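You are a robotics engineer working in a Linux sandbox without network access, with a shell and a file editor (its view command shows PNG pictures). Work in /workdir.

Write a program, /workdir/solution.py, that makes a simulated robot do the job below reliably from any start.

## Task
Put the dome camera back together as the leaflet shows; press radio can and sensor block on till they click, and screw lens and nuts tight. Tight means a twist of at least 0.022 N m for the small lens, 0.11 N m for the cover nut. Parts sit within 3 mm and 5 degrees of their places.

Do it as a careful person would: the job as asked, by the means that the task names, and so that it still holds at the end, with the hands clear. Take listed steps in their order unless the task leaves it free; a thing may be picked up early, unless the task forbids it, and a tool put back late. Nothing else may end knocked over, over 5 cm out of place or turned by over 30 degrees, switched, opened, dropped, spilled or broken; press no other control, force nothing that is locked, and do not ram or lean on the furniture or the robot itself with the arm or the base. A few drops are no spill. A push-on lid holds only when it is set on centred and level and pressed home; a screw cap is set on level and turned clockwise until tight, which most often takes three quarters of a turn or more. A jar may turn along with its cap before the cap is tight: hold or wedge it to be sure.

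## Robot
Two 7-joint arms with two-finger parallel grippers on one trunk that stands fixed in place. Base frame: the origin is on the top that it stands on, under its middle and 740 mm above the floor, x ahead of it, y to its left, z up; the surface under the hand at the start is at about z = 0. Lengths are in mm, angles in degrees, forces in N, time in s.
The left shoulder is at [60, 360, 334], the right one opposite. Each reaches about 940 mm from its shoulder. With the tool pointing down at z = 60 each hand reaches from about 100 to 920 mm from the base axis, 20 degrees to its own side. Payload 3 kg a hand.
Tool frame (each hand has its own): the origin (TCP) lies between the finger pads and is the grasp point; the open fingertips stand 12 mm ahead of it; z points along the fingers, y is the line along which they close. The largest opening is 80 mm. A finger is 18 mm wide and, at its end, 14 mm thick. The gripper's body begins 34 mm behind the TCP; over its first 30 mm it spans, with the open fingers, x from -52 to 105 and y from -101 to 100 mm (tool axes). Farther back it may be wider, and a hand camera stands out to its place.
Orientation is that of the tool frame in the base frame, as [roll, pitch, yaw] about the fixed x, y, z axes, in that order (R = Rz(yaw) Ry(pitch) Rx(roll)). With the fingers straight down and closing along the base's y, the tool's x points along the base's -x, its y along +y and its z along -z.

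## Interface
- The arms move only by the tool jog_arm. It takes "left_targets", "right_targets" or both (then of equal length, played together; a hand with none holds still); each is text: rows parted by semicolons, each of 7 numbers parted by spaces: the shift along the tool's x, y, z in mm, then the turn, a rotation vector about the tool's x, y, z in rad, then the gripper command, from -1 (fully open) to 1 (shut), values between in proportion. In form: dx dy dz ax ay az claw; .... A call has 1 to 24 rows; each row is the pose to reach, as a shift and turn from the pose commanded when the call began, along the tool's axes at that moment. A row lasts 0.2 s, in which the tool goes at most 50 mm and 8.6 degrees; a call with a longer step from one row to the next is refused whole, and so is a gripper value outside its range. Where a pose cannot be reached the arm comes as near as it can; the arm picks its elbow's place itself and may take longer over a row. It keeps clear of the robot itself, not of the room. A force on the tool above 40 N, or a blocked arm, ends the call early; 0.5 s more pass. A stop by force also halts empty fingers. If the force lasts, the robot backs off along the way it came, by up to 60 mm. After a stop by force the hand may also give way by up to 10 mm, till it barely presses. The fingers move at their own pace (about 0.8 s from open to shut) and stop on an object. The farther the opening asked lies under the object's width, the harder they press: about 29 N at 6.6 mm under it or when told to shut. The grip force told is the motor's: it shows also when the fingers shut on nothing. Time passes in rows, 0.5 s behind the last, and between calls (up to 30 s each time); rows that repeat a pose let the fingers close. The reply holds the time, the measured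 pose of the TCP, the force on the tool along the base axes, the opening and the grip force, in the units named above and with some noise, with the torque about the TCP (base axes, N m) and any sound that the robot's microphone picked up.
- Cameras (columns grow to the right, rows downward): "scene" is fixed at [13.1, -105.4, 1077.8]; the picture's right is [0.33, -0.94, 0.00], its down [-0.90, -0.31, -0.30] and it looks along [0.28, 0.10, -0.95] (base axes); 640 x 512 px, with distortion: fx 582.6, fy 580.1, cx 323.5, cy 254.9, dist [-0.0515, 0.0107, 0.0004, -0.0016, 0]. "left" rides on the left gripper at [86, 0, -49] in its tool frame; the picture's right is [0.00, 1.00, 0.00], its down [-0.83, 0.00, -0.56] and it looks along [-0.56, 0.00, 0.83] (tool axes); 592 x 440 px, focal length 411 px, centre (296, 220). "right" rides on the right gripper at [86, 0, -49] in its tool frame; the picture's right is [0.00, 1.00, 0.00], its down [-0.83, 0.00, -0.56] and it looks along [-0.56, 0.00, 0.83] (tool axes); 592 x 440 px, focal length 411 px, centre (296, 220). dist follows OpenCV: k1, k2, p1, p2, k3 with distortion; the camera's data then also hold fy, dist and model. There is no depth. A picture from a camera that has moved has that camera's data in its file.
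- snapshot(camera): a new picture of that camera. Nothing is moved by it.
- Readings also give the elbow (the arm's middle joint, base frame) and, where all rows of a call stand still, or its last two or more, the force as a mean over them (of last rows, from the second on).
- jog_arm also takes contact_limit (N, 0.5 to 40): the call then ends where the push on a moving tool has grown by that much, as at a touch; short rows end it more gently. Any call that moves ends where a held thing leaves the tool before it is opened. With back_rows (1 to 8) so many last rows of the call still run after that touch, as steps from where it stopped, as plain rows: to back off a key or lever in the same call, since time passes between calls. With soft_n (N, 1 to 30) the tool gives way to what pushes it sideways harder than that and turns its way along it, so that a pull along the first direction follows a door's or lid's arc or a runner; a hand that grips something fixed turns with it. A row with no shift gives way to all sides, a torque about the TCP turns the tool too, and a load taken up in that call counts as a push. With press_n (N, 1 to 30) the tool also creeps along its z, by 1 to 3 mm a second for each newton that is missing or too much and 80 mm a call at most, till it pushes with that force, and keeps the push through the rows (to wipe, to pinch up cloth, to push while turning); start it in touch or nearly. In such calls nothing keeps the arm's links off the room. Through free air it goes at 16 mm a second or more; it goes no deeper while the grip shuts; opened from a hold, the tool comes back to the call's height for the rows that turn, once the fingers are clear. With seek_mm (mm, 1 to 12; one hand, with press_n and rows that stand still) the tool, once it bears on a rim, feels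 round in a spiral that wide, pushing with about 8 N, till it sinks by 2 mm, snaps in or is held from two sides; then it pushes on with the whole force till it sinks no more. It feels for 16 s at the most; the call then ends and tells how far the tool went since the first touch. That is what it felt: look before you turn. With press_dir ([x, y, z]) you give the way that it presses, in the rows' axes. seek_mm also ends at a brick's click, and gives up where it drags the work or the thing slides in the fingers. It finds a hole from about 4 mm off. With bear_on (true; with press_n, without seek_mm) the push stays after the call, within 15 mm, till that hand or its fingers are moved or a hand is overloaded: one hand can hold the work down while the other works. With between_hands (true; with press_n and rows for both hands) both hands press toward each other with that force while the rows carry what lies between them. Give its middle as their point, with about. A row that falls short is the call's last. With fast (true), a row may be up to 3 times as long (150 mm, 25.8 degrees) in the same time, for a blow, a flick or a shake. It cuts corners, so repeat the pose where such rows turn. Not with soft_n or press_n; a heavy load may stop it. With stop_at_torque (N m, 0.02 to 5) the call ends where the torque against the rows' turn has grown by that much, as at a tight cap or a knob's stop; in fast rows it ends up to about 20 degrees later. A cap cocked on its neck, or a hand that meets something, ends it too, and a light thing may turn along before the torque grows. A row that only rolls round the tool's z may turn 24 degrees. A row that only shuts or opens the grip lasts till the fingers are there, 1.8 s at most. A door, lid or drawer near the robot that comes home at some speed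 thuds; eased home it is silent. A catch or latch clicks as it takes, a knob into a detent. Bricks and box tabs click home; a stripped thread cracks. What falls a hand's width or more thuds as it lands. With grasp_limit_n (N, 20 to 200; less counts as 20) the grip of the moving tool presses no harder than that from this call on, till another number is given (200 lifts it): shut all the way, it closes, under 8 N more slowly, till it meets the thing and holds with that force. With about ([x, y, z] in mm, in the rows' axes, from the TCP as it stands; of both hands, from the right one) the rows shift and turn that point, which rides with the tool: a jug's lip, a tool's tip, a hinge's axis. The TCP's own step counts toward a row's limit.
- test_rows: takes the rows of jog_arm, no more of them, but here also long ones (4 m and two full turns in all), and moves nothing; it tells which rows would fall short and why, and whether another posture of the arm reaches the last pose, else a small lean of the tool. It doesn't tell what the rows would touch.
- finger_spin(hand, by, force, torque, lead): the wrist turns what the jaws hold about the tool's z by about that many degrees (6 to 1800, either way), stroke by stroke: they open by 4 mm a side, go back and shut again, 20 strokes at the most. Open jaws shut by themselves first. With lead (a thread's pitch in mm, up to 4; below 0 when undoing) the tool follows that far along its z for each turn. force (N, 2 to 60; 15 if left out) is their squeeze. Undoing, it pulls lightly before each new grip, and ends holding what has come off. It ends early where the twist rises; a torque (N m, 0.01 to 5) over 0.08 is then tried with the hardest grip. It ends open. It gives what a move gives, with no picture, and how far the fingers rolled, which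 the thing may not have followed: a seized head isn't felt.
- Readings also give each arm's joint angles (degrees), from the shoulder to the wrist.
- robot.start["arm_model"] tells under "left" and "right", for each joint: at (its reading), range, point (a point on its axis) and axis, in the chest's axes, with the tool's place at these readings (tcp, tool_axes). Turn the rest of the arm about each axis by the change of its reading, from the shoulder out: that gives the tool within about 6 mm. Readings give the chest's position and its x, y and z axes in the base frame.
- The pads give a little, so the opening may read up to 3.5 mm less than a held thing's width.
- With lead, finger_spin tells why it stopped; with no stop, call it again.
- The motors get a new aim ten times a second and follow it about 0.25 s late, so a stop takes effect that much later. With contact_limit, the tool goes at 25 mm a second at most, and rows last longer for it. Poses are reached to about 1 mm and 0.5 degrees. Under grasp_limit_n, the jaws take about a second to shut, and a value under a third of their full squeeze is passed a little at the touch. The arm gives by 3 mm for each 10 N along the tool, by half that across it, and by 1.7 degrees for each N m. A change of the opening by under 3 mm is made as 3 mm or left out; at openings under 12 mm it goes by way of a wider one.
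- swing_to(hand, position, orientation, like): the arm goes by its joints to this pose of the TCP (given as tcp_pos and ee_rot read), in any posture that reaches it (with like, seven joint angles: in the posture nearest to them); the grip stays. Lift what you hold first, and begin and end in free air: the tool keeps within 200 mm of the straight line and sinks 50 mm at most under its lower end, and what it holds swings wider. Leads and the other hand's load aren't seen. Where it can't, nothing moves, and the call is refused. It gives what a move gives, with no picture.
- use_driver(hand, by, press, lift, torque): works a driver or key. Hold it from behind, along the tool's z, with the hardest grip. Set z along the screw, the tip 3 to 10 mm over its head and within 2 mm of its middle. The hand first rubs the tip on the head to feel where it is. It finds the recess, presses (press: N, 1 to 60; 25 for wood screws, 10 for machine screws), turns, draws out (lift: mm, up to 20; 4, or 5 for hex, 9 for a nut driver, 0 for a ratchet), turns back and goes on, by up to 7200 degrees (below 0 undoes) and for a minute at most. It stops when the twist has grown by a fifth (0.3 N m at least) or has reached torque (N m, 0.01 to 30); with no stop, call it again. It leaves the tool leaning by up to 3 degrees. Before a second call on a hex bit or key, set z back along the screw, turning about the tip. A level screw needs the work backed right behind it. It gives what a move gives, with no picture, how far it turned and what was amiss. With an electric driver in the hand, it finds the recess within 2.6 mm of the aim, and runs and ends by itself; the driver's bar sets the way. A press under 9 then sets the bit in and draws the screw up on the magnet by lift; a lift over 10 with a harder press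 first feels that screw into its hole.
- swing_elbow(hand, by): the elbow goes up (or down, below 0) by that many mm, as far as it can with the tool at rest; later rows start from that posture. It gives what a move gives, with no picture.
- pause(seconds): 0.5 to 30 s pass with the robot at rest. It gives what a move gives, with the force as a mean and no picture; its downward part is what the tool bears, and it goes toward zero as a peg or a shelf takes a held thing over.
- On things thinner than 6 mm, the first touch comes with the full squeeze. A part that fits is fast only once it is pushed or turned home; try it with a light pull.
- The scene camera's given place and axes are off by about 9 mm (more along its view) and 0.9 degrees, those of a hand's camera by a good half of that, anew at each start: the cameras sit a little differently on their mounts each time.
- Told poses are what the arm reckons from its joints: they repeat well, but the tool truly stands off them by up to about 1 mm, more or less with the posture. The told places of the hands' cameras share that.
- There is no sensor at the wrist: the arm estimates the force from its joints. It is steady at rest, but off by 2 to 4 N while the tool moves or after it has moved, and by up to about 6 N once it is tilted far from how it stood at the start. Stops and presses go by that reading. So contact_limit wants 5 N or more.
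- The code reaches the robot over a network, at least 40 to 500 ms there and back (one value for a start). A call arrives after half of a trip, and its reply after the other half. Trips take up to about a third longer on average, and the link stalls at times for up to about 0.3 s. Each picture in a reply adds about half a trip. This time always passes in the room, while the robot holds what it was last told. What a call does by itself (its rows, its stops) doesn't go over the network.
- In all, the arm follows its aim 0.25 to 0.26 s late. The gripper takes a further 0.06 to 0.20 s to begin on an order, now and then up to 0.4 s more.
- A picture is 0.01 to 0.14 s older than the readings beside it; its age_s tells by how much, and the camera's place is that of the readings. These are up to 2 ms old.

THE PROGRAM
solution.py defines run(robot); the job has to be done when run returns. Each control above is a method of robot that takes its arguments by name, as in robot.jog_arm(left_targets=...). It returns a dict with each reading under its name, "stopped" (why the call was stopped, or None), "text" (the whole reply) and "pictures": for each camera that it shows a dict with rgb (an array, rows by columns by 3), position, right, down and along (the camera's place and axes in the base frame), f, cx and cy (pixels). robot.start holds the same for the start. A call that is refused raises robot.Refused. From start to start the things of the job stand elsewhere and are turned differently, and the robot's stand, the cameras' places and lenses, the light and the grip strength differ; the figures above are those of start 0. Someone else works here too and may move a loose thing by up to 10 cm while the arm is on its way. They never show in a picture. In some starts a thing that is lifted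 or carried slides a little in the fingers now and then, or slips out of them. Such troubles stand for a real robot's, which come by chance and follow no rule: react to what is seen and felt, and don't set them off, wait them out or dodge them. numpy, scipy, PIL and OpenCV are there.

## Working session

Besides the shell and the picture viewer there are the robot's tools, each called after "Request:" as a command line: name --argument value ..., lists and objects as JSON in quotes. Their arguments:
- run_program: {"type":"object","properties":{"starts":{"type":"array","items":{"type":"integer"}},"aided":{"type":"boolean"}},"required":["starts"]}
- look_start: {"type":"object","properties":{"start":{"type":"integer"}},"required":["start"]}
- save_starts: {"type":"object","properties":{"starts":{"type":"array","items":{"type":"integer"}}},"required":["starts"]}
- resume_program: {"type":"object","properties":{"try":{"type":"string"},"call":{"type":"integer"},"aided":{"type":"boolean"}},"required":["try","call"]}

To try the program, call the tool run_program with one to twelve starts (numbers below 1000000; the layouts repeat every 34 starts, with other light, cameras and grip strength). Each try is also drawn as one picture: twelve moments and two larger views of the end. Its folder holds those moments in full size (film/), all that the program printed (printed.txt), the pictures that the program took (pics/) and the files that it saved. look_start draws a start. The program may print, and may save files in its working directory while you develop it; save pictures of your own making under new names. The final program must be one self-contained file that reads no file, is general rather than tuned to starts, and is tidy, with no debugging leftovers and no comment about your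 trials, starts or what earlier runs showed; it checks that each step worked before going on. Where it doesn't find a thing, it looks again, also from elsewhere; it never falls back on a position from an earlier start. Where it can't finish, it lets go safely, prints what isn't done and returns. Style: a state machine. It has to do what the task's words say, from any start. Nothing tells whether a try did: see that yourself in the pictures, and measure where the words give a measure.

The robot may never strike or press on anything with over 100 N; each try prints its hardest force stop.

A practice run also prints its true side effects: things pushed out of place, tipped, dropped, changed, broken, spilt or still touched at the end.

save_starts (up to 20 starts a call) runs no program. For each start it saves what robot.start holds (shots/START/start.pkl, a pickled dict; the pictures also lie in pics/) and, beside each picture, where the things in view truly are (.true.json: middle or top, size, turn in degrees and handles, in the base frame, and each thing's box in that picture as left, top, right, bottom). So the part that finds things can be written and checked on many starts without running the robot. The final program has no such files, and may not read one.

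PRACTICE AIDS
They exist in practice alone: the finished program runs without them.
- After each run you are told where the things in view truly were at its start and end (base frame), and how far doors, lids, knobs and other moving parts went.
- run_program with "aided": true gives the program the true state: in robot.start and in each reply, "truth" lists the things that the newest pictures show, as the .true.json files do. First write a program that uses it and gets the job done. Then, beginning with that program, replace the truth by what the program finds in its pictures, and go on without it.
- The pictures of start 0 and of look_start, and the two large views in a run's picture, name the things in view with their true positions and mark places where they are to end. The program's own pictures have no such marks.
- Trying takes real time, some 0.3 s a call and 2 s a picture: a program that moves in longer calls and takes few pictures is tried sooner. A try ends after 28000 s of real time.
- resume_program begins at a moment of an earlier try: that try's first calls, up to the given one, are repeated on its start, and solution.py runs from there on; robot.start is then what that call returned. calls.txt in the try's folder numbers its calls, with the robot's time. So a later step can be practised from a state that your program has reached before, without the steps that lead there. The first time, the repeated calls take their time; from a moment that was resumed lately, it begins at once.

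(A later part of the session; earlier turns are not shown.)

```bash
cd /workdir; wc -l src/*.py dev/*.py; cat src/a_geom.py src/b_arm.py
```

```text
    91 src/a_geom.py
   115 src/b_arm.py
   165 src/c_shapes.py
   209 src/d_view.py
   160 src/e_parts.py
   221 src/f_room.py
   120 src/g_drive.py
   262 src/h_plan.py
   371 src/i_job.py
     1 dev/arm0.py
     9 dev/build.py
    16 dev/e1.py
    32 dev/e2.py
    29 dev/e3.py
    20 dev/e4.py
    15 dev/e5.py
    25 dev/e6.py
    21 dev/e7.py
    31 dev/g1.py
    19 dev/g2.py
    14 dev/g3.py
    36 dev/g4.py
    80 dev/g5.py
    11 dev/g6.py
    14 dev/geo.py
    43 dev/lib0.py
    40 dev/lib1.py
    31 dev/lib2.py
    92 dev/lib3.py
    20 dev/lib4.py
    16 dev/mont.py
    54 dev/p1.py
    20 dev/p2.py
    83 dev/spy.py
    10 dev/t1.py
    20 dev/t10.py
    11 dev/t11.py
    18 dev/t12.py
    13 dev/t13.py
     8 dev/t14.py
     6 dev/t15.py
     9 dev/t16.py
     6 dev/t17.py
    13 dev/t18.py
    14 dev/t19.py
    10 dev/t2.py
    16 dev/t20.py
     9 dev/t21.py
    11 dev/t22.py
    14 dev/t3.py
     7 dev/t4.py
    10 dev/t5.py
    16 dev/t6.py
    20 dev/t7.py
    45 dev/t8.py
    11 dev/t9.py
    54 dev/vis.py
  2837 total
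import math
from functools import cached_property
from itertools import product

import cv2
import numpy as np
from scipy.spatial.transform import Rotation

HANDS = ("left", "right")
X, Y, Z = np.eye(3)


# ---------------------------------------------------------------- geometry

def vec(*values):
    return np.array(values, float)


def norm(v):
    return np.linalg.norm(v, axis=-1)


def unit(v):
    return v / np.maximum(norm(v), 1e-9)[..., None]


def dot(a, b):
    return (a * b).sum(-1)


def wrap(angle, period=360.0):
    return (angle + period / 2) % period - period / 2


def turn(axis, degrees):
    return cv2.Rodrigues(np.asarray(axis, float) * math.radians(degrees))[0]


def rotvec(R):
    return Rotation.from_matrix(R).as_rotvec()


class Pose:
    """A rigid placement: position in mm and a rotation matrix."""

    def __init__(self, p=(0, 0, 0), R=None):
        self.p = np.array(p, float)
        self.R = np.eye(3) if R is None else np.array(R, float)

    def __mul__(self, other):
        return Pose(self.p + self.R @ other.p, self.R @ other.R)

    def __call__(self, points):
        return np.asarray(points, float) @ self.R.T + self.p

    def inv(self):
        return Pose(-self.R.T @ self.p, self.R.T)

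    def shifted(self, by):
        return Pose(self.p + by, self.R)

    def ahead(self, mm):
        return self.shifted(mm * self.R[:, 2])

    def nudged(self, step):
        """Shifted by step[:3] and turned about its own origin by step[3:] (rad), in the parent's axes."""
        return Pose(self.p + step[:3], cv2.Rodrigues(np.array(step[3:6], float))[0] @ self.R)

    def angle_to(self, other):
        return math.degrees(norm(rotvec(self.R.T @ other.R)))

    @property
    def yaw(self):
        return math.degrees(math.atan2(self.R[1, 0] - self.R[0, 1], self.R[0, 0] + self.R[1, 1]))

    @property
    def tilt(self):
        return math.degrees(math.acos(np.clip(self.R[2, 2], -1, 1)))


def flat(x, y, z, yaw=0.0):
    return Pose((x, y, z), turn(Z, yaw))


def pointing_down(yaw=0.0, pitch=0.0):
    """Tool axes with the fingers down; the hand's camera faces along yaw, and pitch lifts it."""
    return turn(Z, yaw) @ turn(Y, pitch) @ np.diag([-1.0, 1.0, -1.0])


def grid(xs, ys, zs):
    return np.stack(np.meshgrid(xs, ys, zs, indexing="ij"), -1).reshape(-1, 3).astype(float)


# ---------------------------------------------------------------- arm model

UPPER_ARM, FOREARM, ELBOW_STEP, WRIST_STEP, HAND_LENGTH = 316.0, 384.0, 82.5, 88.0, 207.0
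FINGERTIP = 12.0

# Balls (x, y, z, radius) that cover the gripper's body and the wrist, in tool axes.
HAND_BALLS = np.vstack([
    np.c_[grid([-9, 9], np.linspace(-89, 89, 12), [-47]), np.full(24, 13.5)],
    np.c_[grid([0], np.linspace(-78, 78, 7), [-76]), np.full(7, 26.0)],
    np.c_[grid([-42], [-10, 10], [-52, -72]), np.full(4, 13.0)],
    np.c_[grid([0], [-68, 68], [-130]), np.full(2, 30.0)],
    [[88, 0, -52, 20], [72, 0, -72, 14], [50, 0, -88, 14], [0, 0, -138, 47], [0, 0, -192, 48], [0, 0, -242, 48]]])


def finger_balls(gap):
    """Balls that cover both fingers at this opening, in tool axes."""
    rows = [(4, 8.5, 3.6), (10, 8.5, 3.6), (4, 2, 4), (11, 2, 4), (5, -6, 5), (13, -6, 5),
            (6, -16, 6), (16, -16, 6), (7, -27, 7), (19, -27, 7)]
    return np.array([(x * (9.5 - r), side * (gap / 2 + y), z, r)
                     for y, z, r in rows for x in (-1, 0, 1) for side in (-1, 1)])


def signed_angle(axis, a, b):
    return np.degrees(np.arctan2(dot(np.cross(a, b), axis), dot(a, b)))


class Arm:
    """Forward and closed-form inverse kinematics of one arm, and the balls that cover it."""

    def __init__(self, model, chest):
        self.at = np.array(model["at"], float)
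        self.range = np.array(model["range"], float)
        self.points = chest(model["point"])
        self.axes = unit(np.array(model["axis"]) @ chest.R.T)
        self.tool = chest * Pose(model["tcp"], Rotation.from_matrix(np.array(model["tool_axes"]).T).as_matrix())
        self.shoulder = self.points[0]
        self.side = float(np.sign(self.axes[0, 2]))
        self.zero = self.at - self._angles(list(self.axes), self.tool.R[:, 0])

    @staticmethod
    def _angles(axes, tool_x):
        chain = [X, *axes, tool_x]
        return np.stack([signed_angle(chain[i + 1], chain[i], chain[i + 2]) for i in range(7)], -1)

    def frames(self, q):
        """Joint points, joint axes, TCP and tool axes for each row of joint angles."""
        change = np.radians(np.atleast_2d(q) - self.at)
        R, t = np.tile(np.eye(3), (len(change), 1, 1)), np.zeros((len(change), 3))
        points, axes = [], []
        for i in range(7):
            points.append(R @ self.points[i] + t)
            axes.append(R @ self.axes[i])
            R = R @ Rotation.from_rotvec(change[:, i, None] * self.axes[i]).as_matrix()
            t = points[-1] - R @ self.points[i]
        return np.stack(points, 1), np.stack(axes, 1), R @ self.tool.p + t, R @ self.tool.R

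    def pose(self, q):
        _, _, p, R = self.frames(q)
        return Pose(p[0], R[0])

    def postures(self, pose, margin=4.0):
        """Joint angles that reach the pose, spread over the arm's redundancy."""
        along = pose.R[:, 2]
        hub = pose.p - HAND_LENGTH * along
        first = unit(np.cross(along, np.cross(hub - self.shoulder, along)))
        swivel = np.radians(np.r_[0.01, 3:360:6.0])[:, None]
        out = np.cos(swivel) * first + np.sin(swivel) * np.cross(along, first)
        out = np.vstack([out, out])
        branch = np.repeat([1.0, -1.0], len(swivel))
        reach = hub - WRIST_STEP * out - self.shoulder
        span, w, wrist_axis = norm(reach), unit(reach), np.cross(out, along)
        a, b = math.hypot(UPPER_ARM, ELBOW_STEP), math.hypot(FOREARM, ELBOW_STEP)
        with np.errstate(invalid="ignore", divide="ignore"):
            alpha = np.arccos((a * a + span ** 2 - b * b) / (2 * a * span)) + math.atan(ELBOW_STEP / UPPER_ARM)
            beta = np.arccos((b * b + span ** 2 - a * a) / (2 * b * span)) + math.atan(ELBOW_STEP / FOREARM)
            lean = dot(w, wrist_axis)
            e1 = unit(wrist_axis - lean[:, None] * w)
            c = -lean / np.tan(beta) / np.sqrt(1 - lean ** 2)
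            m = c[:, None] * e1 + (branch * np.sqrt(1 - c * c))[:, None] * np.cross(w, e1)
        upper = np.cos(alpha)[:, None] * w - np.sin(alpha)[:, None] * m
        fore = np.cos(beta)[:, None] * w + np.sin(beta)[:, None] * m
        found = []
        for flip in (1, -1):
            axes = [self.side * Z, flip * unit(np.cross(Z, upper)), self.side * upper, np.cross(w, m),
                    self.side * fore, wrist_axis, self.side * along]
            middle = self.range.mean(1)
            found.append(middle + wrap(self._angles(axes, pose.R[:, 0]) + self.zero - middle))
        q = np.vstack(found)
        q = q[np.isfinite(q).all(1)]
        return q[self.slack(q) >= margin]

    def slack(self, q):
        """Degrees left to the nearest joint stop."""
        return np.minimum(q - self.range[:, 0], self.range[:, 1] - q).min(-1)

    def balls(self, q, carried=HAND_BALLS):
        """Centres and radii of balls over the trunk end, the forearm and what rides on the tool."""
        P, W, tcp, R = self.frames(q)
        shoulder, elbow, wrist = P[:, 0], P[:, 3], P[:, 4]
        upper, fore, aside = self.side * W[:, 2], self.side * W[:, 4], self.side * W[:, 5]
        bar = unit(np.cross(fore, np.cross(aside, fore)))
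        links = [(shoulder - drop * Z, r) for drop, r in ((320, 80), (280, 72), (240, 66), (200, 62), (160, 60), (120, 60), (70, 60))]
        links += [(shoulder + s * W[:, 1], 58) for s in (-62, 0, 62)]
        links += [(shoulder + s * upper, 58) for s in (70, 130, 190, 250)]
        links += [(elbow + s * W[:, 3], 55) for s in (-56, 0, 56)]
        links += [(wrist - s * fore + t * bar, r) for s, t, r in
                  ((300, 0, 57), (235, 0, 56), (180, 45, 44), (130, 75, 36), (75, 85, 34), (0, 75, 50), (0, 0, 52))]
        centres = np.concatenate([np.stack([c for c, _ in links], 1),
                                  tcp[:, None] + carried[:, :3] @ R.transpose(0, 2, 1)], 1)
        return centres, np.r_[[r for _, r in links], carried[:, 3]]


TRUNK_END, FOREARM_END = slice(0, 12), slice(19, None)
```

```bash
cd /workdir; cat src/c_shapes.py src/e_parts.py
```

```text
# ---------------------------------------------------------------- shapes

# An edge point is a row: position, direction, tone (1 if brighter on its left seen from above, -1 if darker, else 0).

def circle(x, y, z, r, step, tone=0):
    angles = np.linspace(0, 2 * np.pi, max(12, 4 * round(1.5 * r / step)), endpoint=False)
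    c, s, zero = np.cos(angles), np.sin(angles), np.zeros_like(angles)
    return np.stack([x + r * c, y + r * s, zero + z, -s, c, zero, zero + tone], 1)


def line(a, b, step, tone=0):
    a, b = np.array(a, float), np.array(b, float)
    count = max(1, round(norm(b - a) / step) - 1)
    rows = np.tile([*a, *unit(b - a), tone], (count, 1))
    rows[:, :3] += np.arange(1, count + 1)[:, None] * (b - a) / (count + 1)
    return rows


def slab_span(start, rate, low, high):
    """The stretch of each ray start + t * rate that lies between low and high."""
    rate = np.where(np.abs(rate) < 1e-9, 1e-9, rate)
    a, b = (low - start) / rate, (high - start) / rate
    return np.minimum(a, b), np.maximum(a, b)


class Piece:
    """An upright extrusion. rims names the edges that show; top and wall name the colours of its faces.

    A shape is a list of pieces. A piece of no height is a mark on a face, and a clear one hides nothing.
    """

    def __init__(self, z0, z1, rims="top foot side", tone=0, top=None, wall=None, clear=False):
        self.z0, self.z1, self.rims, self.tone = z0, z1, rims.split(), tone
        self.top, self.wall, self.solid = top, wall, z1 > z0
        self.opaque = self.solid and not clear

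    def levels(self):
        return [(z, up) for z, up, name in ((self.z1, 1, "top"), (self.z0, -1, "foot")) if name in self.rims]

    def distance(self, points):
        across = self.distance_across(points[..., :2])
        along = np.maximum(self.z0 - points[..., 2], points[..., 2] - self.z1)
        return np.hypot(np.maximum(across, 0), np.maximum(along, 0)) + np.minimum(np.maximum(across, along), 0)

    def skin(self, step):
        """Points over the piece's outer wall."""
        heights = np.linspace(self.z0, self.z1, 2 + int((self.z1 - self.z0) / step))
        return np.vstack([self.loop(1.0, z, step) for z in heights])

    def patches(self, step):
        """(colour, points) pairs on the faces."""
        top = [self.loop(share, self.z1 + 0.1, step) for share in (0.35, 0.65)]
        wall = [self.loop(1.02, self.z0 + share * (self.z1 - self.z0), step) for share in (0.35, 0.65)]
        return [(colour, np.vstack(points)) for colour, points in ((self.top, top), (self.wall, wall)) if colour]


class Round(Piece):
    """A cylinder, hollow if it has a bore."""

    def __init__(self, r, z0, z1, bore=0.0, at=(0, 0), **options):
        super().__init__(z0, z1, **options)
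        self.r, self.bore, self.at = r, bore, np.array(at, float)

    def loop(self, share, z, step):
        return circle(*self.at, z, self.bore + share * (self.r - self.bore), step)[:, :3]

    def distance_across(self, points):
        radius = norm(points - self.at)
        return np.maximum(radius - self.r, self.bore - radius) if self.bore else radius - self.r

    def edges(self, eye, step):
        rows = [circle(*self.at, z, r, step, self.tone * up * out)
                for z, up in self.levels() for r, out in ((self.r, 1), (self.bore, -1)) if r]
        away = eye[:2] - self.at
        if "side" in self.rims and norm(away) > 1.02 * self.r:
            for sign in (-1, 1):
                angle = math.atan2(away[1], away[0]) + sign * math.acos(self.r / norm(away))
                x, y = self.at + self.r * vec(math.cos(angle), math.sin(angle))
                rows.append(line((x, y, self.z0), (x, y, self.z1), step))
        return rows

    def _span(self, start, ray, r):
        p, d = start[:, :2] - self.at, ray[:, :2]
        a, b = dot(d, d) + 1e-12, dot(p, d)
        root = np.sqrt(np.maximum(b * b - a * (dot(p, p) - r * r), 0))
        return (-b - root) / a, (-b + root) / a

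    def hides(self, start, ray):
        near, far = slab_span(start[:, 2], ray[:, 2], self.z0 + 0.05, self.z1 - 0.05)
        enter, leave = self._span(start, ray, self.r - 0.05)
        near, far = np.maximum(np.maximum(near, enter), 0), np.minimum(far, leave)
        inside = np.maximum(far - near, 0)
        if self.bore:
            enter, leave = self._span(start, ray, self.bore + 0.05)
            inside -= np.maximum(np.minimum(far, leave) - np.maximum(near, enter), 0)
        return inside > 0.01


class Prism(Piece):
    """A prism over a convex outline (counter-clockwise)."""

    def __init__(self, outline, z0, z1, **options):
        super().__init__(z0, z1, **options)
        self.outline = np.array(outline, float)
        self.sides = list(zip(self.outline, np.roll(self.outline, -1, 0)))
        self.normals = unit(np.array([(b[1] - a[1], a[0] - b[0]) for a, b in self.sides]))
        self.offsets = dot(self.outline, self.normals)

    def loop(self, share, z, step):
        middle = self.outline.mean(0)
        rim = np.vstack([np.linspace(a, b, 1 + int(share * norm(b - a) / step), endpoint=False) for a, b in self.sides])
        return np.c_[middle + share * (rim - middle), np.full(len(rim), z)]

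    def distance_across(self, points):
        beyond = points @ self.normals.T - self.offsets
        farthest = beyond.max(-1)
        return np.where(farthest > 0, norm(np.maximum(beyond, 0)), farthest) if len(self.sides) == 4 else farthest

    def edges(self, eye, step):
        rows = [line((*a, z), (*b, z), step, self.tone * up) for z, up in self.levels() for a, b in self.sides]
        if "side" in self.rims:
            rows += [line((*a, self.z0), (*a, self.z1), step) for a in self.outline]
        return rows

    def hides(self, start, ray):
        near, far = slab_span(start[:, 2], ray[:, 2], self.z0 + 0.05, self.z1 - 0.05)
        enter, leave = slab_span(start[:, :2] @ self.normals.T, ray[:, :2] @ self.normals.T, -1e4, self.offsets - 0.05)
        return np.minimum(far, leave.min(1)) - np.maximum(np.maximum(near, enter.max(1)), 0) > 0.01


def box(length, width, z0, z1, at=(0, 0), **options):
    corners = [(at[0] + i * length / 2, at[1] + j * width / 2) for i, j in ((1, 1), (-1, 1), (-1, -1), (1, -1))]
    return Prism(corners, z0, z1, **options)


def ring_mark(r, z, **options):
    return Round(r, z, z, rims="top", **options)


def box_mark(length, width, z, **options):
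    return box(length, width, z, z, rims="top", **options)


def hidden_by(shape, points, eye):
    rays = unit(eye - points)
    hidden = np.zeros(len(points), bool)
    for piece in shape:
        if piece.opaque:
            hidden |= piece.hides(points, rays)
    return hidden


def distance_to(shape, points):
    return np.min([piece.distance(points) for piece in shape if piece.solid], 0)


def skin_of(shape, step):
    return np.vstack([piece.skin(step) for piece in shape if piece.solid])


def finger_shape(gap):
    return [box(19, depth, z0, z1, at=(0, side * (gap / 2 + inner + depth / 2)))
            for side in (-1, 1) for inner, depth, z0, z1 in ((0, 15, -8, 12.5), (6, 22, -34, -8))]


# ---------------------------------------------------------------- the kit

MAT_TOP = 8.0
STUDS = ((61, 0), (-35, 50), (-35, -50))


class Kind:
    """A kind of part, standing on z = 0.

    symmetry is the turn after which it looks the same (0 if round). It is gripped by the section of its shape
    given as (length, width, z0, z1), with the fingertips at the height tips; jaws lists the closing directions
    that suit its place. perch is the height of the kit's holder for it. keys counts the last pieces of the shape,
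    if they alone tell the turn of a round body. typical is the likeness that a true match reaches.
    """

    def __init__(self, name, hue, symmetry, shape, section=None, tips=0.0, jaws=(0, 90), perch=0.0, tumbles=True,
                 keys=0, typical=0.7, soft=False):
        self.name, self.hue, self.symmetry, self.shape = name, hue, symmetry, shape
        self.section, self.tips, self.jaws, self.perch, self.tumbles = section, tips, jaws, perch, tumbles
        self.keys, self.typical, self.soft = shape[len(shape) - keys:], typical, soft
        self.skin = skin_of(shape, 5.0)
        self.height, self.radius = self.skin[:, 2].max(), norm(self.skin[:, :2]).max()
        self.middle = vec(0, 0, self.height / 2)
        foot = self.skin[self.skin[:, 2] < 0.5, :2]
        self.tipping = math.degrees(math.atan2(np.abs(foot).max(0).min(), self.height / 2))
        self.stepped = bool(section) and np.abs(foot[:, 0]).max() > section[0] / 2 + 1

    def closings(self, jaws):
        """(direction, width) for closing on the section along these directions, or any if it is round."""
        directions = sorted({(jaw + back) % 360 for jaw in jaws for back in (0, 180)}) if self.symmetry else range(0, 360, 15)
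        return [(jaw, self.section[jaw % 180 == 90]) for jaw in directions]

    def resting(self, R, xy, level):
        """The pose with these axes that has its middle over xy and its lowest point at level."""
        return Pose(np.r_[(xy[:2] - (R @ self.middle)[:2]), level - (self.skin @ R[2]).min()], R)

    def attitudes(self, way):
        """Axes for all turns of a part that is "upright", "lying" or "inverted"."""
        period = 0 if self.keys else self.symmetry
        poised = {"upright": [np.eye(3)], "inverted": [turn(X, 180)],
                  "lying": [turn(X, 90) @ turn(Z, roll) for roll in range(0, period or 1, 90) if self.tumbles]}[way]
        yaws = np.arange(0, 360 if way == "lying" else period or 1, min(15, 300 / self.radius))
        return [turn(Z, yaw) @ R for R in poised for yaw in yaws]


BASE = Kind("dome base", "grey", 360, [
    Round(78, 0, 13.6, bore=70, rims=""), Round(72.7, 13.6, 16, bore=70, rims=""),
    Round(70, 0, 6, rims="", top="grey"),
    ring_mark(78, 13.6, tone=1), ring_mark(72.7, 13.6, tone=-1), ring_mark(70, 16, tone=1), ring_mark(70, 6, tone=1),
    *[Round(2.5, 6, 59, at=at, rims="foot side") for at in STUDS], *[ring_mark(1.5, 60, at=at) for at in STUDS],
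    Round(16.6, 6, 10.5, bore=14.5, at=(-38, 0), rims="top foot", tone=1),
    box_mark(34.8, 22.9, 9.5, at=(14, -36), tone=1), box_mark(31.5, 19.5, 9.5, at=(14, -36), tone=-1),
    *[box(1.65, 22.9, 6, 9.5, at=(14 + side * 16.6, -36), rims="") for side in (-1, 1)],
    *[box(34.8, 1.7, 6, 9.5, at=(14, -36 + side * 10.6), rims="") for side in (-1, 1)],
    Round(4.7, 6, 8.5, at=(14, 2), tone=1), Round(2.5, 8.5, 14, at=(14, 2), tone=1),
    Round(3.4, 6, 8.5, at=(14, 38), tone=1), Round(1.25, 8.5, 14, at=(14, 38), tone=1),
    box(21.3, 7.4, 6, 8.5, at=(14, 20), rims="top foot", tone=1)], keys=19)
BASE_RIM = BASE.shape[:7]

SPEAKER = Kind("loudspeaker", "grey", 0, [
    Round(14, 0, 11.2, rims="side"), ring_mark(14, 11.2, tone=1), Round(12.3, 11.2, 12.1, rims="top", tone=-1, top="dark")],
    (27.5, 27.5, 0, 11), tips=5.7)
DESICCANT = Kind("desiccant block", "orange", 180, [box(29.8, 17.8, 0, 11.8, top="orange", wall="orange")],
                 (30, 18, 0, 12), tips=5)
POWER = Kind("power board", "blue", 360, [
    box(48, 30, 0, 1.6, rims="top", top="blue"), box(15.8, 17.8, 1.6, 12.7),
    box(19, 6.8, 1.6, 12.9, rims="top", tone=-1, top="dark"),
    *[Round(4, 12.7, 12.7, at=(0, side * 6.2), rims="", top="brass") for side in (-1, 1)],
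    ring_mark(2.9, 1.6, at=(-18, 0), top="hole"), ring_mark(1.6, 1.6, at=(18, 0))],
    (19, 18, 2, 13), tips=4, jaws=(90,), tumbles=False)
SPACER = Kind("brass spacer", "brass", 0, [
    Round(6.3, 0, 20, bore=3, rims="", top="brass", wall="brass"), Round(6.3, 0, 20, clear=True),
    ring_mark(3.5, 20, tone=-1), ring_mark(3.2, 0, tone=1)], (12.7, 12.7, 4, 20), tips=12.5)
MAINBOARD = Kind("mainboard", "green", 360, [
    Prism([(68, 3), (39.5, 31.5), (25.2, 43.5), (8.7, 49.6), (-36.9, 58), (-42.1, 53.2), (-50.3, 0),
           (-42.1, -53.2), (-36.9, -58), (8.7, -49.6), (25.2, -43.5), (39.5, -31.5), (68, -3)],
          0, 1.6, rims="top", top="green"),
    box(19.6, 19.6, 1.6, 10.8, tone=-1, wall="dark"), box_mark(12.5, 12.5, 10.8, tone=1),
    box(6, 12, 1.6, 6.6, at=(-39, 0), tone=1), *[ring_mark(2.9, 1.6, at=at, tone=-1) for at in STUDS]],
    (19.8, 19.8, 2, 11), tips=3.2, perch=6.4, tumbles=False, typical=0.45)
BLOCK = Kind("sensor block", "teal", 90, [box(27.9, 27.9, 0, 13.8, top="teal", wall="teal"), Round(6, 13.8, 20, top="dark")],
             (28, 28, 0, 14), tips=3.5)
CAN = Kind("radio can", "grey", 180, [box(17.8, 11.8, 0, 12.8, rims="foot side"), box_mark(17.8, 11.8, 12.8, tone=1, top="light")],
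           (18, 12, 0, 13), tips=3.5)
LENS = Kind("small lens", "grey", 0, [
    Round(8.9, 0, 17.5, wall="dark"), ring_mark(7.6, 18, tone=1), ring_mark(6.4, 18, tone=-1, top="violet")],
    (18, 18, 0, 18), tips=5)
RING = Kind("infrared ring", "red", 30, [
    Round(20.8, 0, 6.2, bore=10, top="red", wall="red"),
    *[ring_mark(1.6, 7.5, at=(turn(Z, angle) @ X)[:2] * 17.5, tone=1) for angle in range(0, 360, 30)]],
    (42, 42, 0, 6), tips=-1, jaws=range(0, 180, 15), perch=6.6, tumbles=False, keys=12)
HOOD = Kind("lens hood", "grey", 0, [
    Round(13.9, 0, 8.7, clear=True), Round(13.9, 0, 8.7, bore=9.6, rims="", top="grey", wall="dark"),
    ring_mark(10.1, 8.7, tone=-1)], (28, 28, 0, 9), tips=2.8, soft=True)
LINER = Kind("black liner", "grey", 0, [
    Round(29.2, 0, 14.1, clear=True), Round(29.2, 0, 14.1, bore=21.9, rims="", wall="dark"),
    Round(24.6, 14.1, 22.2, bore=21.9, rims="top side", top="dark")], (58.4, 58.4, 0, 14), tips=4, typical=0.45)
BUBBLE = Kind("clear bubble", "grey", 0, [
    Round(29.8, 0, 2, bore=25.7, rims="top", tone=1, top="grey"),
    *[Round(r, z0, z1, rims="", clear=True) for r, z0, z1 in ((27, 2, 22), (25, 22, 30), (19, 30, 36), (12, 36, 39))]],
    (54, 54, 2, 16), tips=4, tumbles=False)
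COVER = Kind("dome cover", "grey", 360, [
    Round(77.9, 0, 34.2, rims="foot side", clear=True), Round(77.9, 0, 34.2, bore=27.5, rims="", top="grey"),
    ring_mark(77.9, 34.2, tone=1), Round(29.8, 34.2, 43.9, bore=27.5),
    *[ring_mark(3, 34.2, at=at, tone=-1) for at in STUDS]],
    (59.6, 59.6, 34, 44), tips=35.7, jaws=range(0, 180, 15), tumbles=False, keys=3)
NUT = Kind("cover nut", "grey", 0, [
    Round(7, 0, 3.2, rims="foot side"), Round(9.8, 3.2, 14.1, top="grey", wall="grey"),
    ring_mark(2.7, 14.1, tone=-1, top="hole"), ring_mark(2.7, 0, tone=1)], (19.8, 19.8, 3, 14), tips=4.5)
PEG = Kind("holder peg", "grey", 0, [Round(8, 0, 4, rims="top", tone=1, top="light")], tumbles=False)
KINDS = (SPEAKER, DESICCANT, POWER, SPACER, MAINBOARD, BLOCK, CAN, LENS, RING, HOOD, LINER, BUBBLE, COVER, NUT)


class Thing:
    """A part in the room; score tells how surely it was recognised."""

    def __init__(self, kind, pose, score=1.0):
        self.kind, self.pose, self.score = kind, pose, score

    @property
    def middle(self):
        return self.pose(self.kind.middle)

    @property
    def body(self):
        return self.kind.shape, self.pose


class Thread:
    """A screw thread: its pitch, the turns till it is home, the twist to tighten it with and the squeeze for that."""

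    def __init__(self, pitch, turns, twist, squeeze):
        self.pitch, self.turns, self.twist, self.squeeze = pitch, turns, twist, squeeze


class Step:
    """One part's place on its host. It begins to engage entry mm above that place, and unturned it sinks to landing."""

    def __init__(self, kind, host, place, entry, clicks=False, thread=None):
        self.kind, self.host, self.place, self.entry, self.clicks, self.thread = kind, host, place, entry, clicks, thread
        self.landing = thread.pitch * thread.turns if thread else 0.0


STEPS = [
    Step(SPEAKER, BASE, flat(-38, 0, 6), 4.5),
    Step(DESICCANT, BASE, flat(14, -36, 6), 3.5),
    Step(POWER, BASE, flat(14, 20, 8.5, 90), 6.5),
    *[Step(SPACER, BASE, flat(*at, 6), 54) for at in STUDS],
    Step(MAINBOARD, BASE, flat(0, 0, 26), 34),
    Step(BLOCK, MAINBOARD, flat(0, 0, 4.9), 6, clicks=True),
    Step(CAN, MAINBOARD, flat(-39, 0, 1.9, 90), 5, clicks=True),
    Step(LENS, MAINBOARD, flat(0, 0, 18.9), 7, thread=Thread(0.5, 3, 0.065, 20)),
    Step(RING, MAINBOARD, flat(0, 0, 18.9), 18),
    Step(HOOD, MAINBOARD, flat(0, 0, 25.1), 12),
    Step(LINER, MAINBOARD, flat(0, 0, 1.6), 32),
    Step(BUBBLE, LINER, flat(0, 0, 15.5), 10),
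    Step(COVER, BASE, flat(0, 0, 13.8), 68),
    *[Step(NUT, COVER, flat(*at, 34.2), 12.2, thread=Thread(0.8, 6, 0.17, 60)) for at in STUDS]]
```

```bash
cd /workdir; cat src/d_view.py
```

```text
# ---------------------------------------------------------------- pictures and edge fitting

# Hues as (log red/green, log blue/green) under white light.
HUES = {"mat": [(-0.31, -0.19), (-0.2, -0.26), (-0.45, -0.24)], "table": [(0.23, -0.32), (0.33, -0.5)],
        "grey": [(0, 0), (0.05, -0.06), (0, 0.12)], "blue": [(-0.45, 0.75), (-0.25, 0.45)],
        "orange": [(0.68, -1.1), (0.55, -0.8), (0.8, -1.6)], "brass": [(0.25, -1.1), (0.15, -0.8), (0.3, -1.6)],
        "red": [(0.9, 0.0), (0.5, -0.03)], "teal": [(-0.9, 0.0), (-0.6, -0.03)], "green": [(-0.75, -0.55), (-0.5, -0.5)],
        "violet": [(0.18, 0.56)]}
EDGE_BINS = 16


class View:
    """One picture of a hand's camera with the poses that belong to it."""

    def __init__(self, picture, tool, mount, gap, cast=(0, 0)):
        self.image = picture["rgb"].astype(np.float32)
        self.soft = cv2.GaussianBlur(self.image, (0, 0), 0.7)
        self.f, self.centre = float(picture["f"]), vec(picture["cx"], picture["cy"])
        self.tool, self.camera, self.fingers, self.cast = tool, tool * mount, finger_shape(gap), cast

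    @cached_property
    def chroma(self):
        level = np.log(cv2.GaussianBlur(self.image, (0, 0), 1.1) + 4)
        return level[..., ::2] - level[..., 1:2]

    @cached_property
    def colours(self):
        """For each colour's name, how far each pixel is of that colour."""
        u, v = (self.chroma[..., i] - np.float32(self.cast[i]) for i in range(2))
        far = {name: np.min([np.hypot(u - a, v - b) for a, b in hues], 0) for name, hues in HUES.items()}
        nearest = np.min(list(far.values()), 0)
        maps = {name: np.clip(1 - (value - nearest) / 0.08, 0, 1) for name, value in far.items()}
        ground = np.float32(np.maximum(maps["mat"], maps["table"]) == 1) + 1e-3
        level = np.log(self.soft.mean(2) + 4)
        level -= cv2.blur(level * ground, (141, 141)) / cv2.blur(ground, (141, 141))
        maps["dark"] = np.maximum(maps["grey"] * np.clip(1 - 4 * level, 0, 1), np.clip(-2.0 - 4 * level, 0, 1))
        maps["light"] = maps["grey"] * np.clip(1 + 4 * level, 0, 1)
        maps["hole"] = np.maximum(np.maximum(maps["mat"], maps["table"]), maps["dark"])
        return maps

    @cached_property
    def edge_maps(self):
        """For each direction, how clear an edge near each pixel is that runs across it: unsigned, rising, falling."""
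        scale = 1 / (8 * (cv2.blur(self.soft.mean(2), (7, 7)) + 25))[..., None]
        gx, gy = cv2.Sobel(self.soft, -1, 1, 0) * scale, cv2.Sobel(self.soft, -1, 0, 1) * scale
        xx, xy, yy, bright_x, bright_y = dot(gx, gx), dot(gx, gy), dot(gy, gy), gx.sum(2), gy.sum(2)
        maps = []
        for angle in np.arange(EDGE_BINS // 2) * 2 * math.pi / EDGE_BINS:
            c, s = math.cos(angle), math.sin(angle)
            across = np.abs(c * c * xx + 2 * c * s * xy + s * s * yy)
            clear = edge_weight(np.sqrt(across) - 1.2 * np.sqrt(np.abs(xx + yy - across)))
            rising = c * bright_x + s * bright_y > 0
            maps.append([cv2.GaussianBlur(m, (0, 0), 0.7) for m in (clear, clear * rising, clear * ~rising)])
        return maps

    def pixels(self, in_camera):
        return in_camera[..., :2] / np.maximum(in_camera[..., 2:], 1.0) * self.f + self.centre

    def project(self, points):
        return self.pixels(self.camera.inv()(points))

    def on_level(self, pixels, z):
        """Where the rays through these pixels meet the level z."""
        pixels = np.asarray(pixels, float)
        rays = np.concatenate([(pixels - self.centre) / self.f, np.ones((*pixels.shape[:-1], 1))], -1) @ self.camera.R.T
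        return self.camera.p + rays * ((z - self.camera.p[2]) / np.minimum(rays[..., 2:], -1e-3))

    def sample(self, pixels, image=None):
        spots = pixels.reshape(-1, 2).astype(np.float32)
        padded = np.zeros((-(-max(len(spots), 1) // 1024) * 1024, 2), np.float32)
        padded[:len(spots)] = spots
        values = cv2.remap(self.soft if image is None else image, padded.reshape(-1, 1024, 2), None,
                           cv2.INTER_LINEAR, borderMode=cv2.BORDER_REPLICATE)
        return values.reshape(len(padded), -1)[:len(spots)].reshape(*pixels.shape[:-1], -1)

    def shows(self, points, others=(), border=4):
        """Which points lie in the picture and are not behind the fingers or the other (shape, pose) pairs."""
        local = self.camera.inv()(points)
        pixels, size = self.pixels(local), self.image.shape[1::-1]
        seen = (local[:, 2] > 20) & (pixels > border).all(1) & (pixels < vec(*size) - 1 - border).all(1)
        for shape, pose in ((self.fingers, self.tool), *others):
            back = pose.inv()
            seen &= ~hidden_by(shape, back(points), back(self.camera.p))
        return seen

    def outline(self, shape, pose, others=(), spacing=4.0):
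        """Visible edge points of a shape with their directions, in the shape's own axes."""
        eye = pose.inv()(self.camera.p)
        step = spacing * norm(eye) / self.f
        rows = np.vstack([row for piece in shape for row in piece.edges(eye, step)])
        return rows[self.shows(pose(rows[:, :3]), others) & ~hidden_by(shape, rows[:, :3], eye)]

    def patches(self, shape, pose, others=()):
        """(colour, pixel) for visible points on the shape's coloured faces."""
        eye = pose.inv()(self.camera.p)
        found = []
        for colour, points in [pair for piece in shape for pair in piece.patches(7 * norm(eye) / self.f)]:
            seen = self.shows(pose(points), others) & ~hidden_by(shape, points, eye)
            found += [(colour, pixel) for pixel in self.project(pose(points[seen]))]
        return found

    def sweep(self, samples, reach):
        """Mean of (map, pixel) samples for each shift of the pixels by up to reach."""
        total, (height, width) = np.zeros((2 * reach + 1,) * 2, np.float32), self.image.shape[:2]
        for image, (u, v) in samples:
            u, v = round(u) - reach, round(v) - reach
            patch = image[max(v, 0):min(v + len(total), height), max(u, 0):min(u + len(total), width)]
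            total[max(-v, 0):max(-v, 0) + patch.shape[0], max(-u, 0):max(-u, 0) + patch.shape[1]] += patch
        return total / max(len(samples), 1)

    def likeness(self, shape, pose, reach, others=()):
        """How well edges and colours agree with the shape, for each shift of it in the picture by up to reach."""
        rows = self.outline(shape, pose, others, spacing=5.0)
        spots, _, across = self.edge_frames(rows, self.camera.inv() * pose)
        bins = np.round(np.arctan2(across[:, 1], across[:, 0]) * EDGE_BINS / (2 * np.pi)).astype(int) % EDGE_BINS
        tones = (rows[:, 6] * np.where(bins < EDGE_BINS // 2, 1, -1)).astype(int)
        edges = [(self.edge_maps[b % (EDGE_BINS // 2)][t], spot) for b, t, spot in zip(bins, tones, spots.tolist())]
        colours = [(self.colours[colour], pixel.tolist()) for colour, pixel in self.patches(shape, pose, others)]
        return self.sweep(edges, reach) * (0.15 + 0.85 * self.sweep(colours, reach)) * min(1.0, len(rows) / 12)

    def search(self, shape, pose, reach, others=()):
        """The best likeness within reach pixels, and the pose slid level to there."""
        likeness = self.likeness(shape, pose, reach, others)
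        row, column = np.unravel_index(likeness.argmax(), likeness.shape)
        spot = self.on_level(self.project(pose.p) + (column - reach, row - reach), pose.p[2])
        return float(likeness.max()), Pose(spot, pose.R)

    def edge_frames(self, rows, in_camera):
        """Pixels of edge points, and unit vectors along and across the edges."""
        spots = self.pixels(in_camera(rows[:, :3]))
        along = unit(self.pixels(in_camera(rows[:, :3] + 0.05 * rows[:, 3:6])) - spots)
        return spots, along, along[:, ::-1] * (1, -1)

    def match(self, spots, along, across, tone, reach):
        """Offset across each edge to the best step in colour, and that step's contrast."""
        offsets = np.arange(-reach - 1, reach + 1.01, 0.5)
        strip = (spots[:, None, None] + offsets[:, None, None] * across[:, None, None]
                 + vec(-1.3, 0, 1.3)[:, None] * along[:, None, None])
        profile = self.sample(strip).mean(2)
        change = profile[:, 2:] - profile[:, :-2]
        slope = norm(change) * (change.sum(-1) * tone[:, None] >= 0) / (profile.mean((1, 2))[:, None] + 25)
        before, middle, after = slope[:, :-2], slope[:, 1:-1], slope[:, 2:]
        offsets = offsets[2:-2]
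        merit = np.sqrt(middle) * ((middle >= before) & (middle >= after)) * np.exp(-(offsets / reach) ** 2)
        rows, best = np.arange(len(spots)), merit.argmax(1)
        a, b, c = before[rows, best], middle[rows, best], after[rows, best]
        shift = np.clip(0.5 * (a - c) / np.minimum(a - 2 * b + c, -1e-9), -0.5, 0.5)
        return offsets[best] + 0.5 * shift, b * (merit[rows, best] > 0)


def edge_weight(contrast):
    return np.clip((contrast - 0.02) / 0.08, 0, 1)


def fit_edges(shape, views, placed, spread, reaches, others=()):
    """Parameters x that lay the shape's edges on the pictures; placed(x, view) gives (shape pose, camera pose).

    Also returns the share of the edge points that found a clear edge close by, and their number.
    """
    x, support, count = np.zeros(len(spread)), 0.0, 0
    prior = np.diag(1 / np.asarray(spread, float) ** 2)

    def in_camera(values, view):
        pose, camera = placed(values, view)
        return camera.inv() * pose

    for reach in reaches:
        slopes, offsets, weights = [], [], []
        for view in views:
            pose, view.camera = placed(x, view)
            rows = view.outline(shape, pose, others)
            if len(rows) < 6:
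                continue
            spots, along, across = view.edge_frames(rows, in_camera(x, view))
            offset, contrast = view.match(spots, along, across, rows[:, 6], reach)
            moved = [view.pixels(in_camera(x + step, view)(rows[:, :3])) for step in 1e-4 * np.eye(len(x))]
            slopes.append(dot(np.array(moved) - spots, across).T / 1e-4)
            offsets.append(offset)
            weights.append(edge_weight(contrast))
        if not slopes:
            return x, 0.0, 0
        J, offset, weight = np.vstack(slopes), np.concatenate(offsets), np.concatenate(weights)
        step = np.zeros_like(x)
        for scale in (reach, reach / 2, reach / 3, reach / 4):
            trust = weight / (1 + ((offset - J @ step) / scale) ** 2) ** 2
            step = np.linalg.solve((J.T * trust) @ J + prior, (J.T * trust) @ offset - prior @ x)
        x = x + step
        support, count = float(np.mean(weight * (np.abs(offset - J @ step) < 1.0))), len(offset)
    return x, support, count


class Fit:
    """A shape's pose as fitted to pictures, moving only within spread (3 shifts in mm, 3 turns in degrees)."""

    def __init__(self, shape, views, guess, spread, reaches=(5, 3, 2), others=(), axes=None):
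        axes = np.eye(3) if axes is None else axes
        spread = np.array(spread, float) * np.repeat([1, math.pi / 180], 3)
        free = spread > 0

        def pose_at(x):
            step = np.zeros(6)
            step[free] = x
            return guess.nudged(np.r_[axes @ step[:3], axes @ step[3:]])

        x, self.support, self.count = fit_edges(shape, views, lambda x, view: (pose_at(x), view.camera),
                                                spread[free], reaches, others)
        self.pose = pose_at(x)
```

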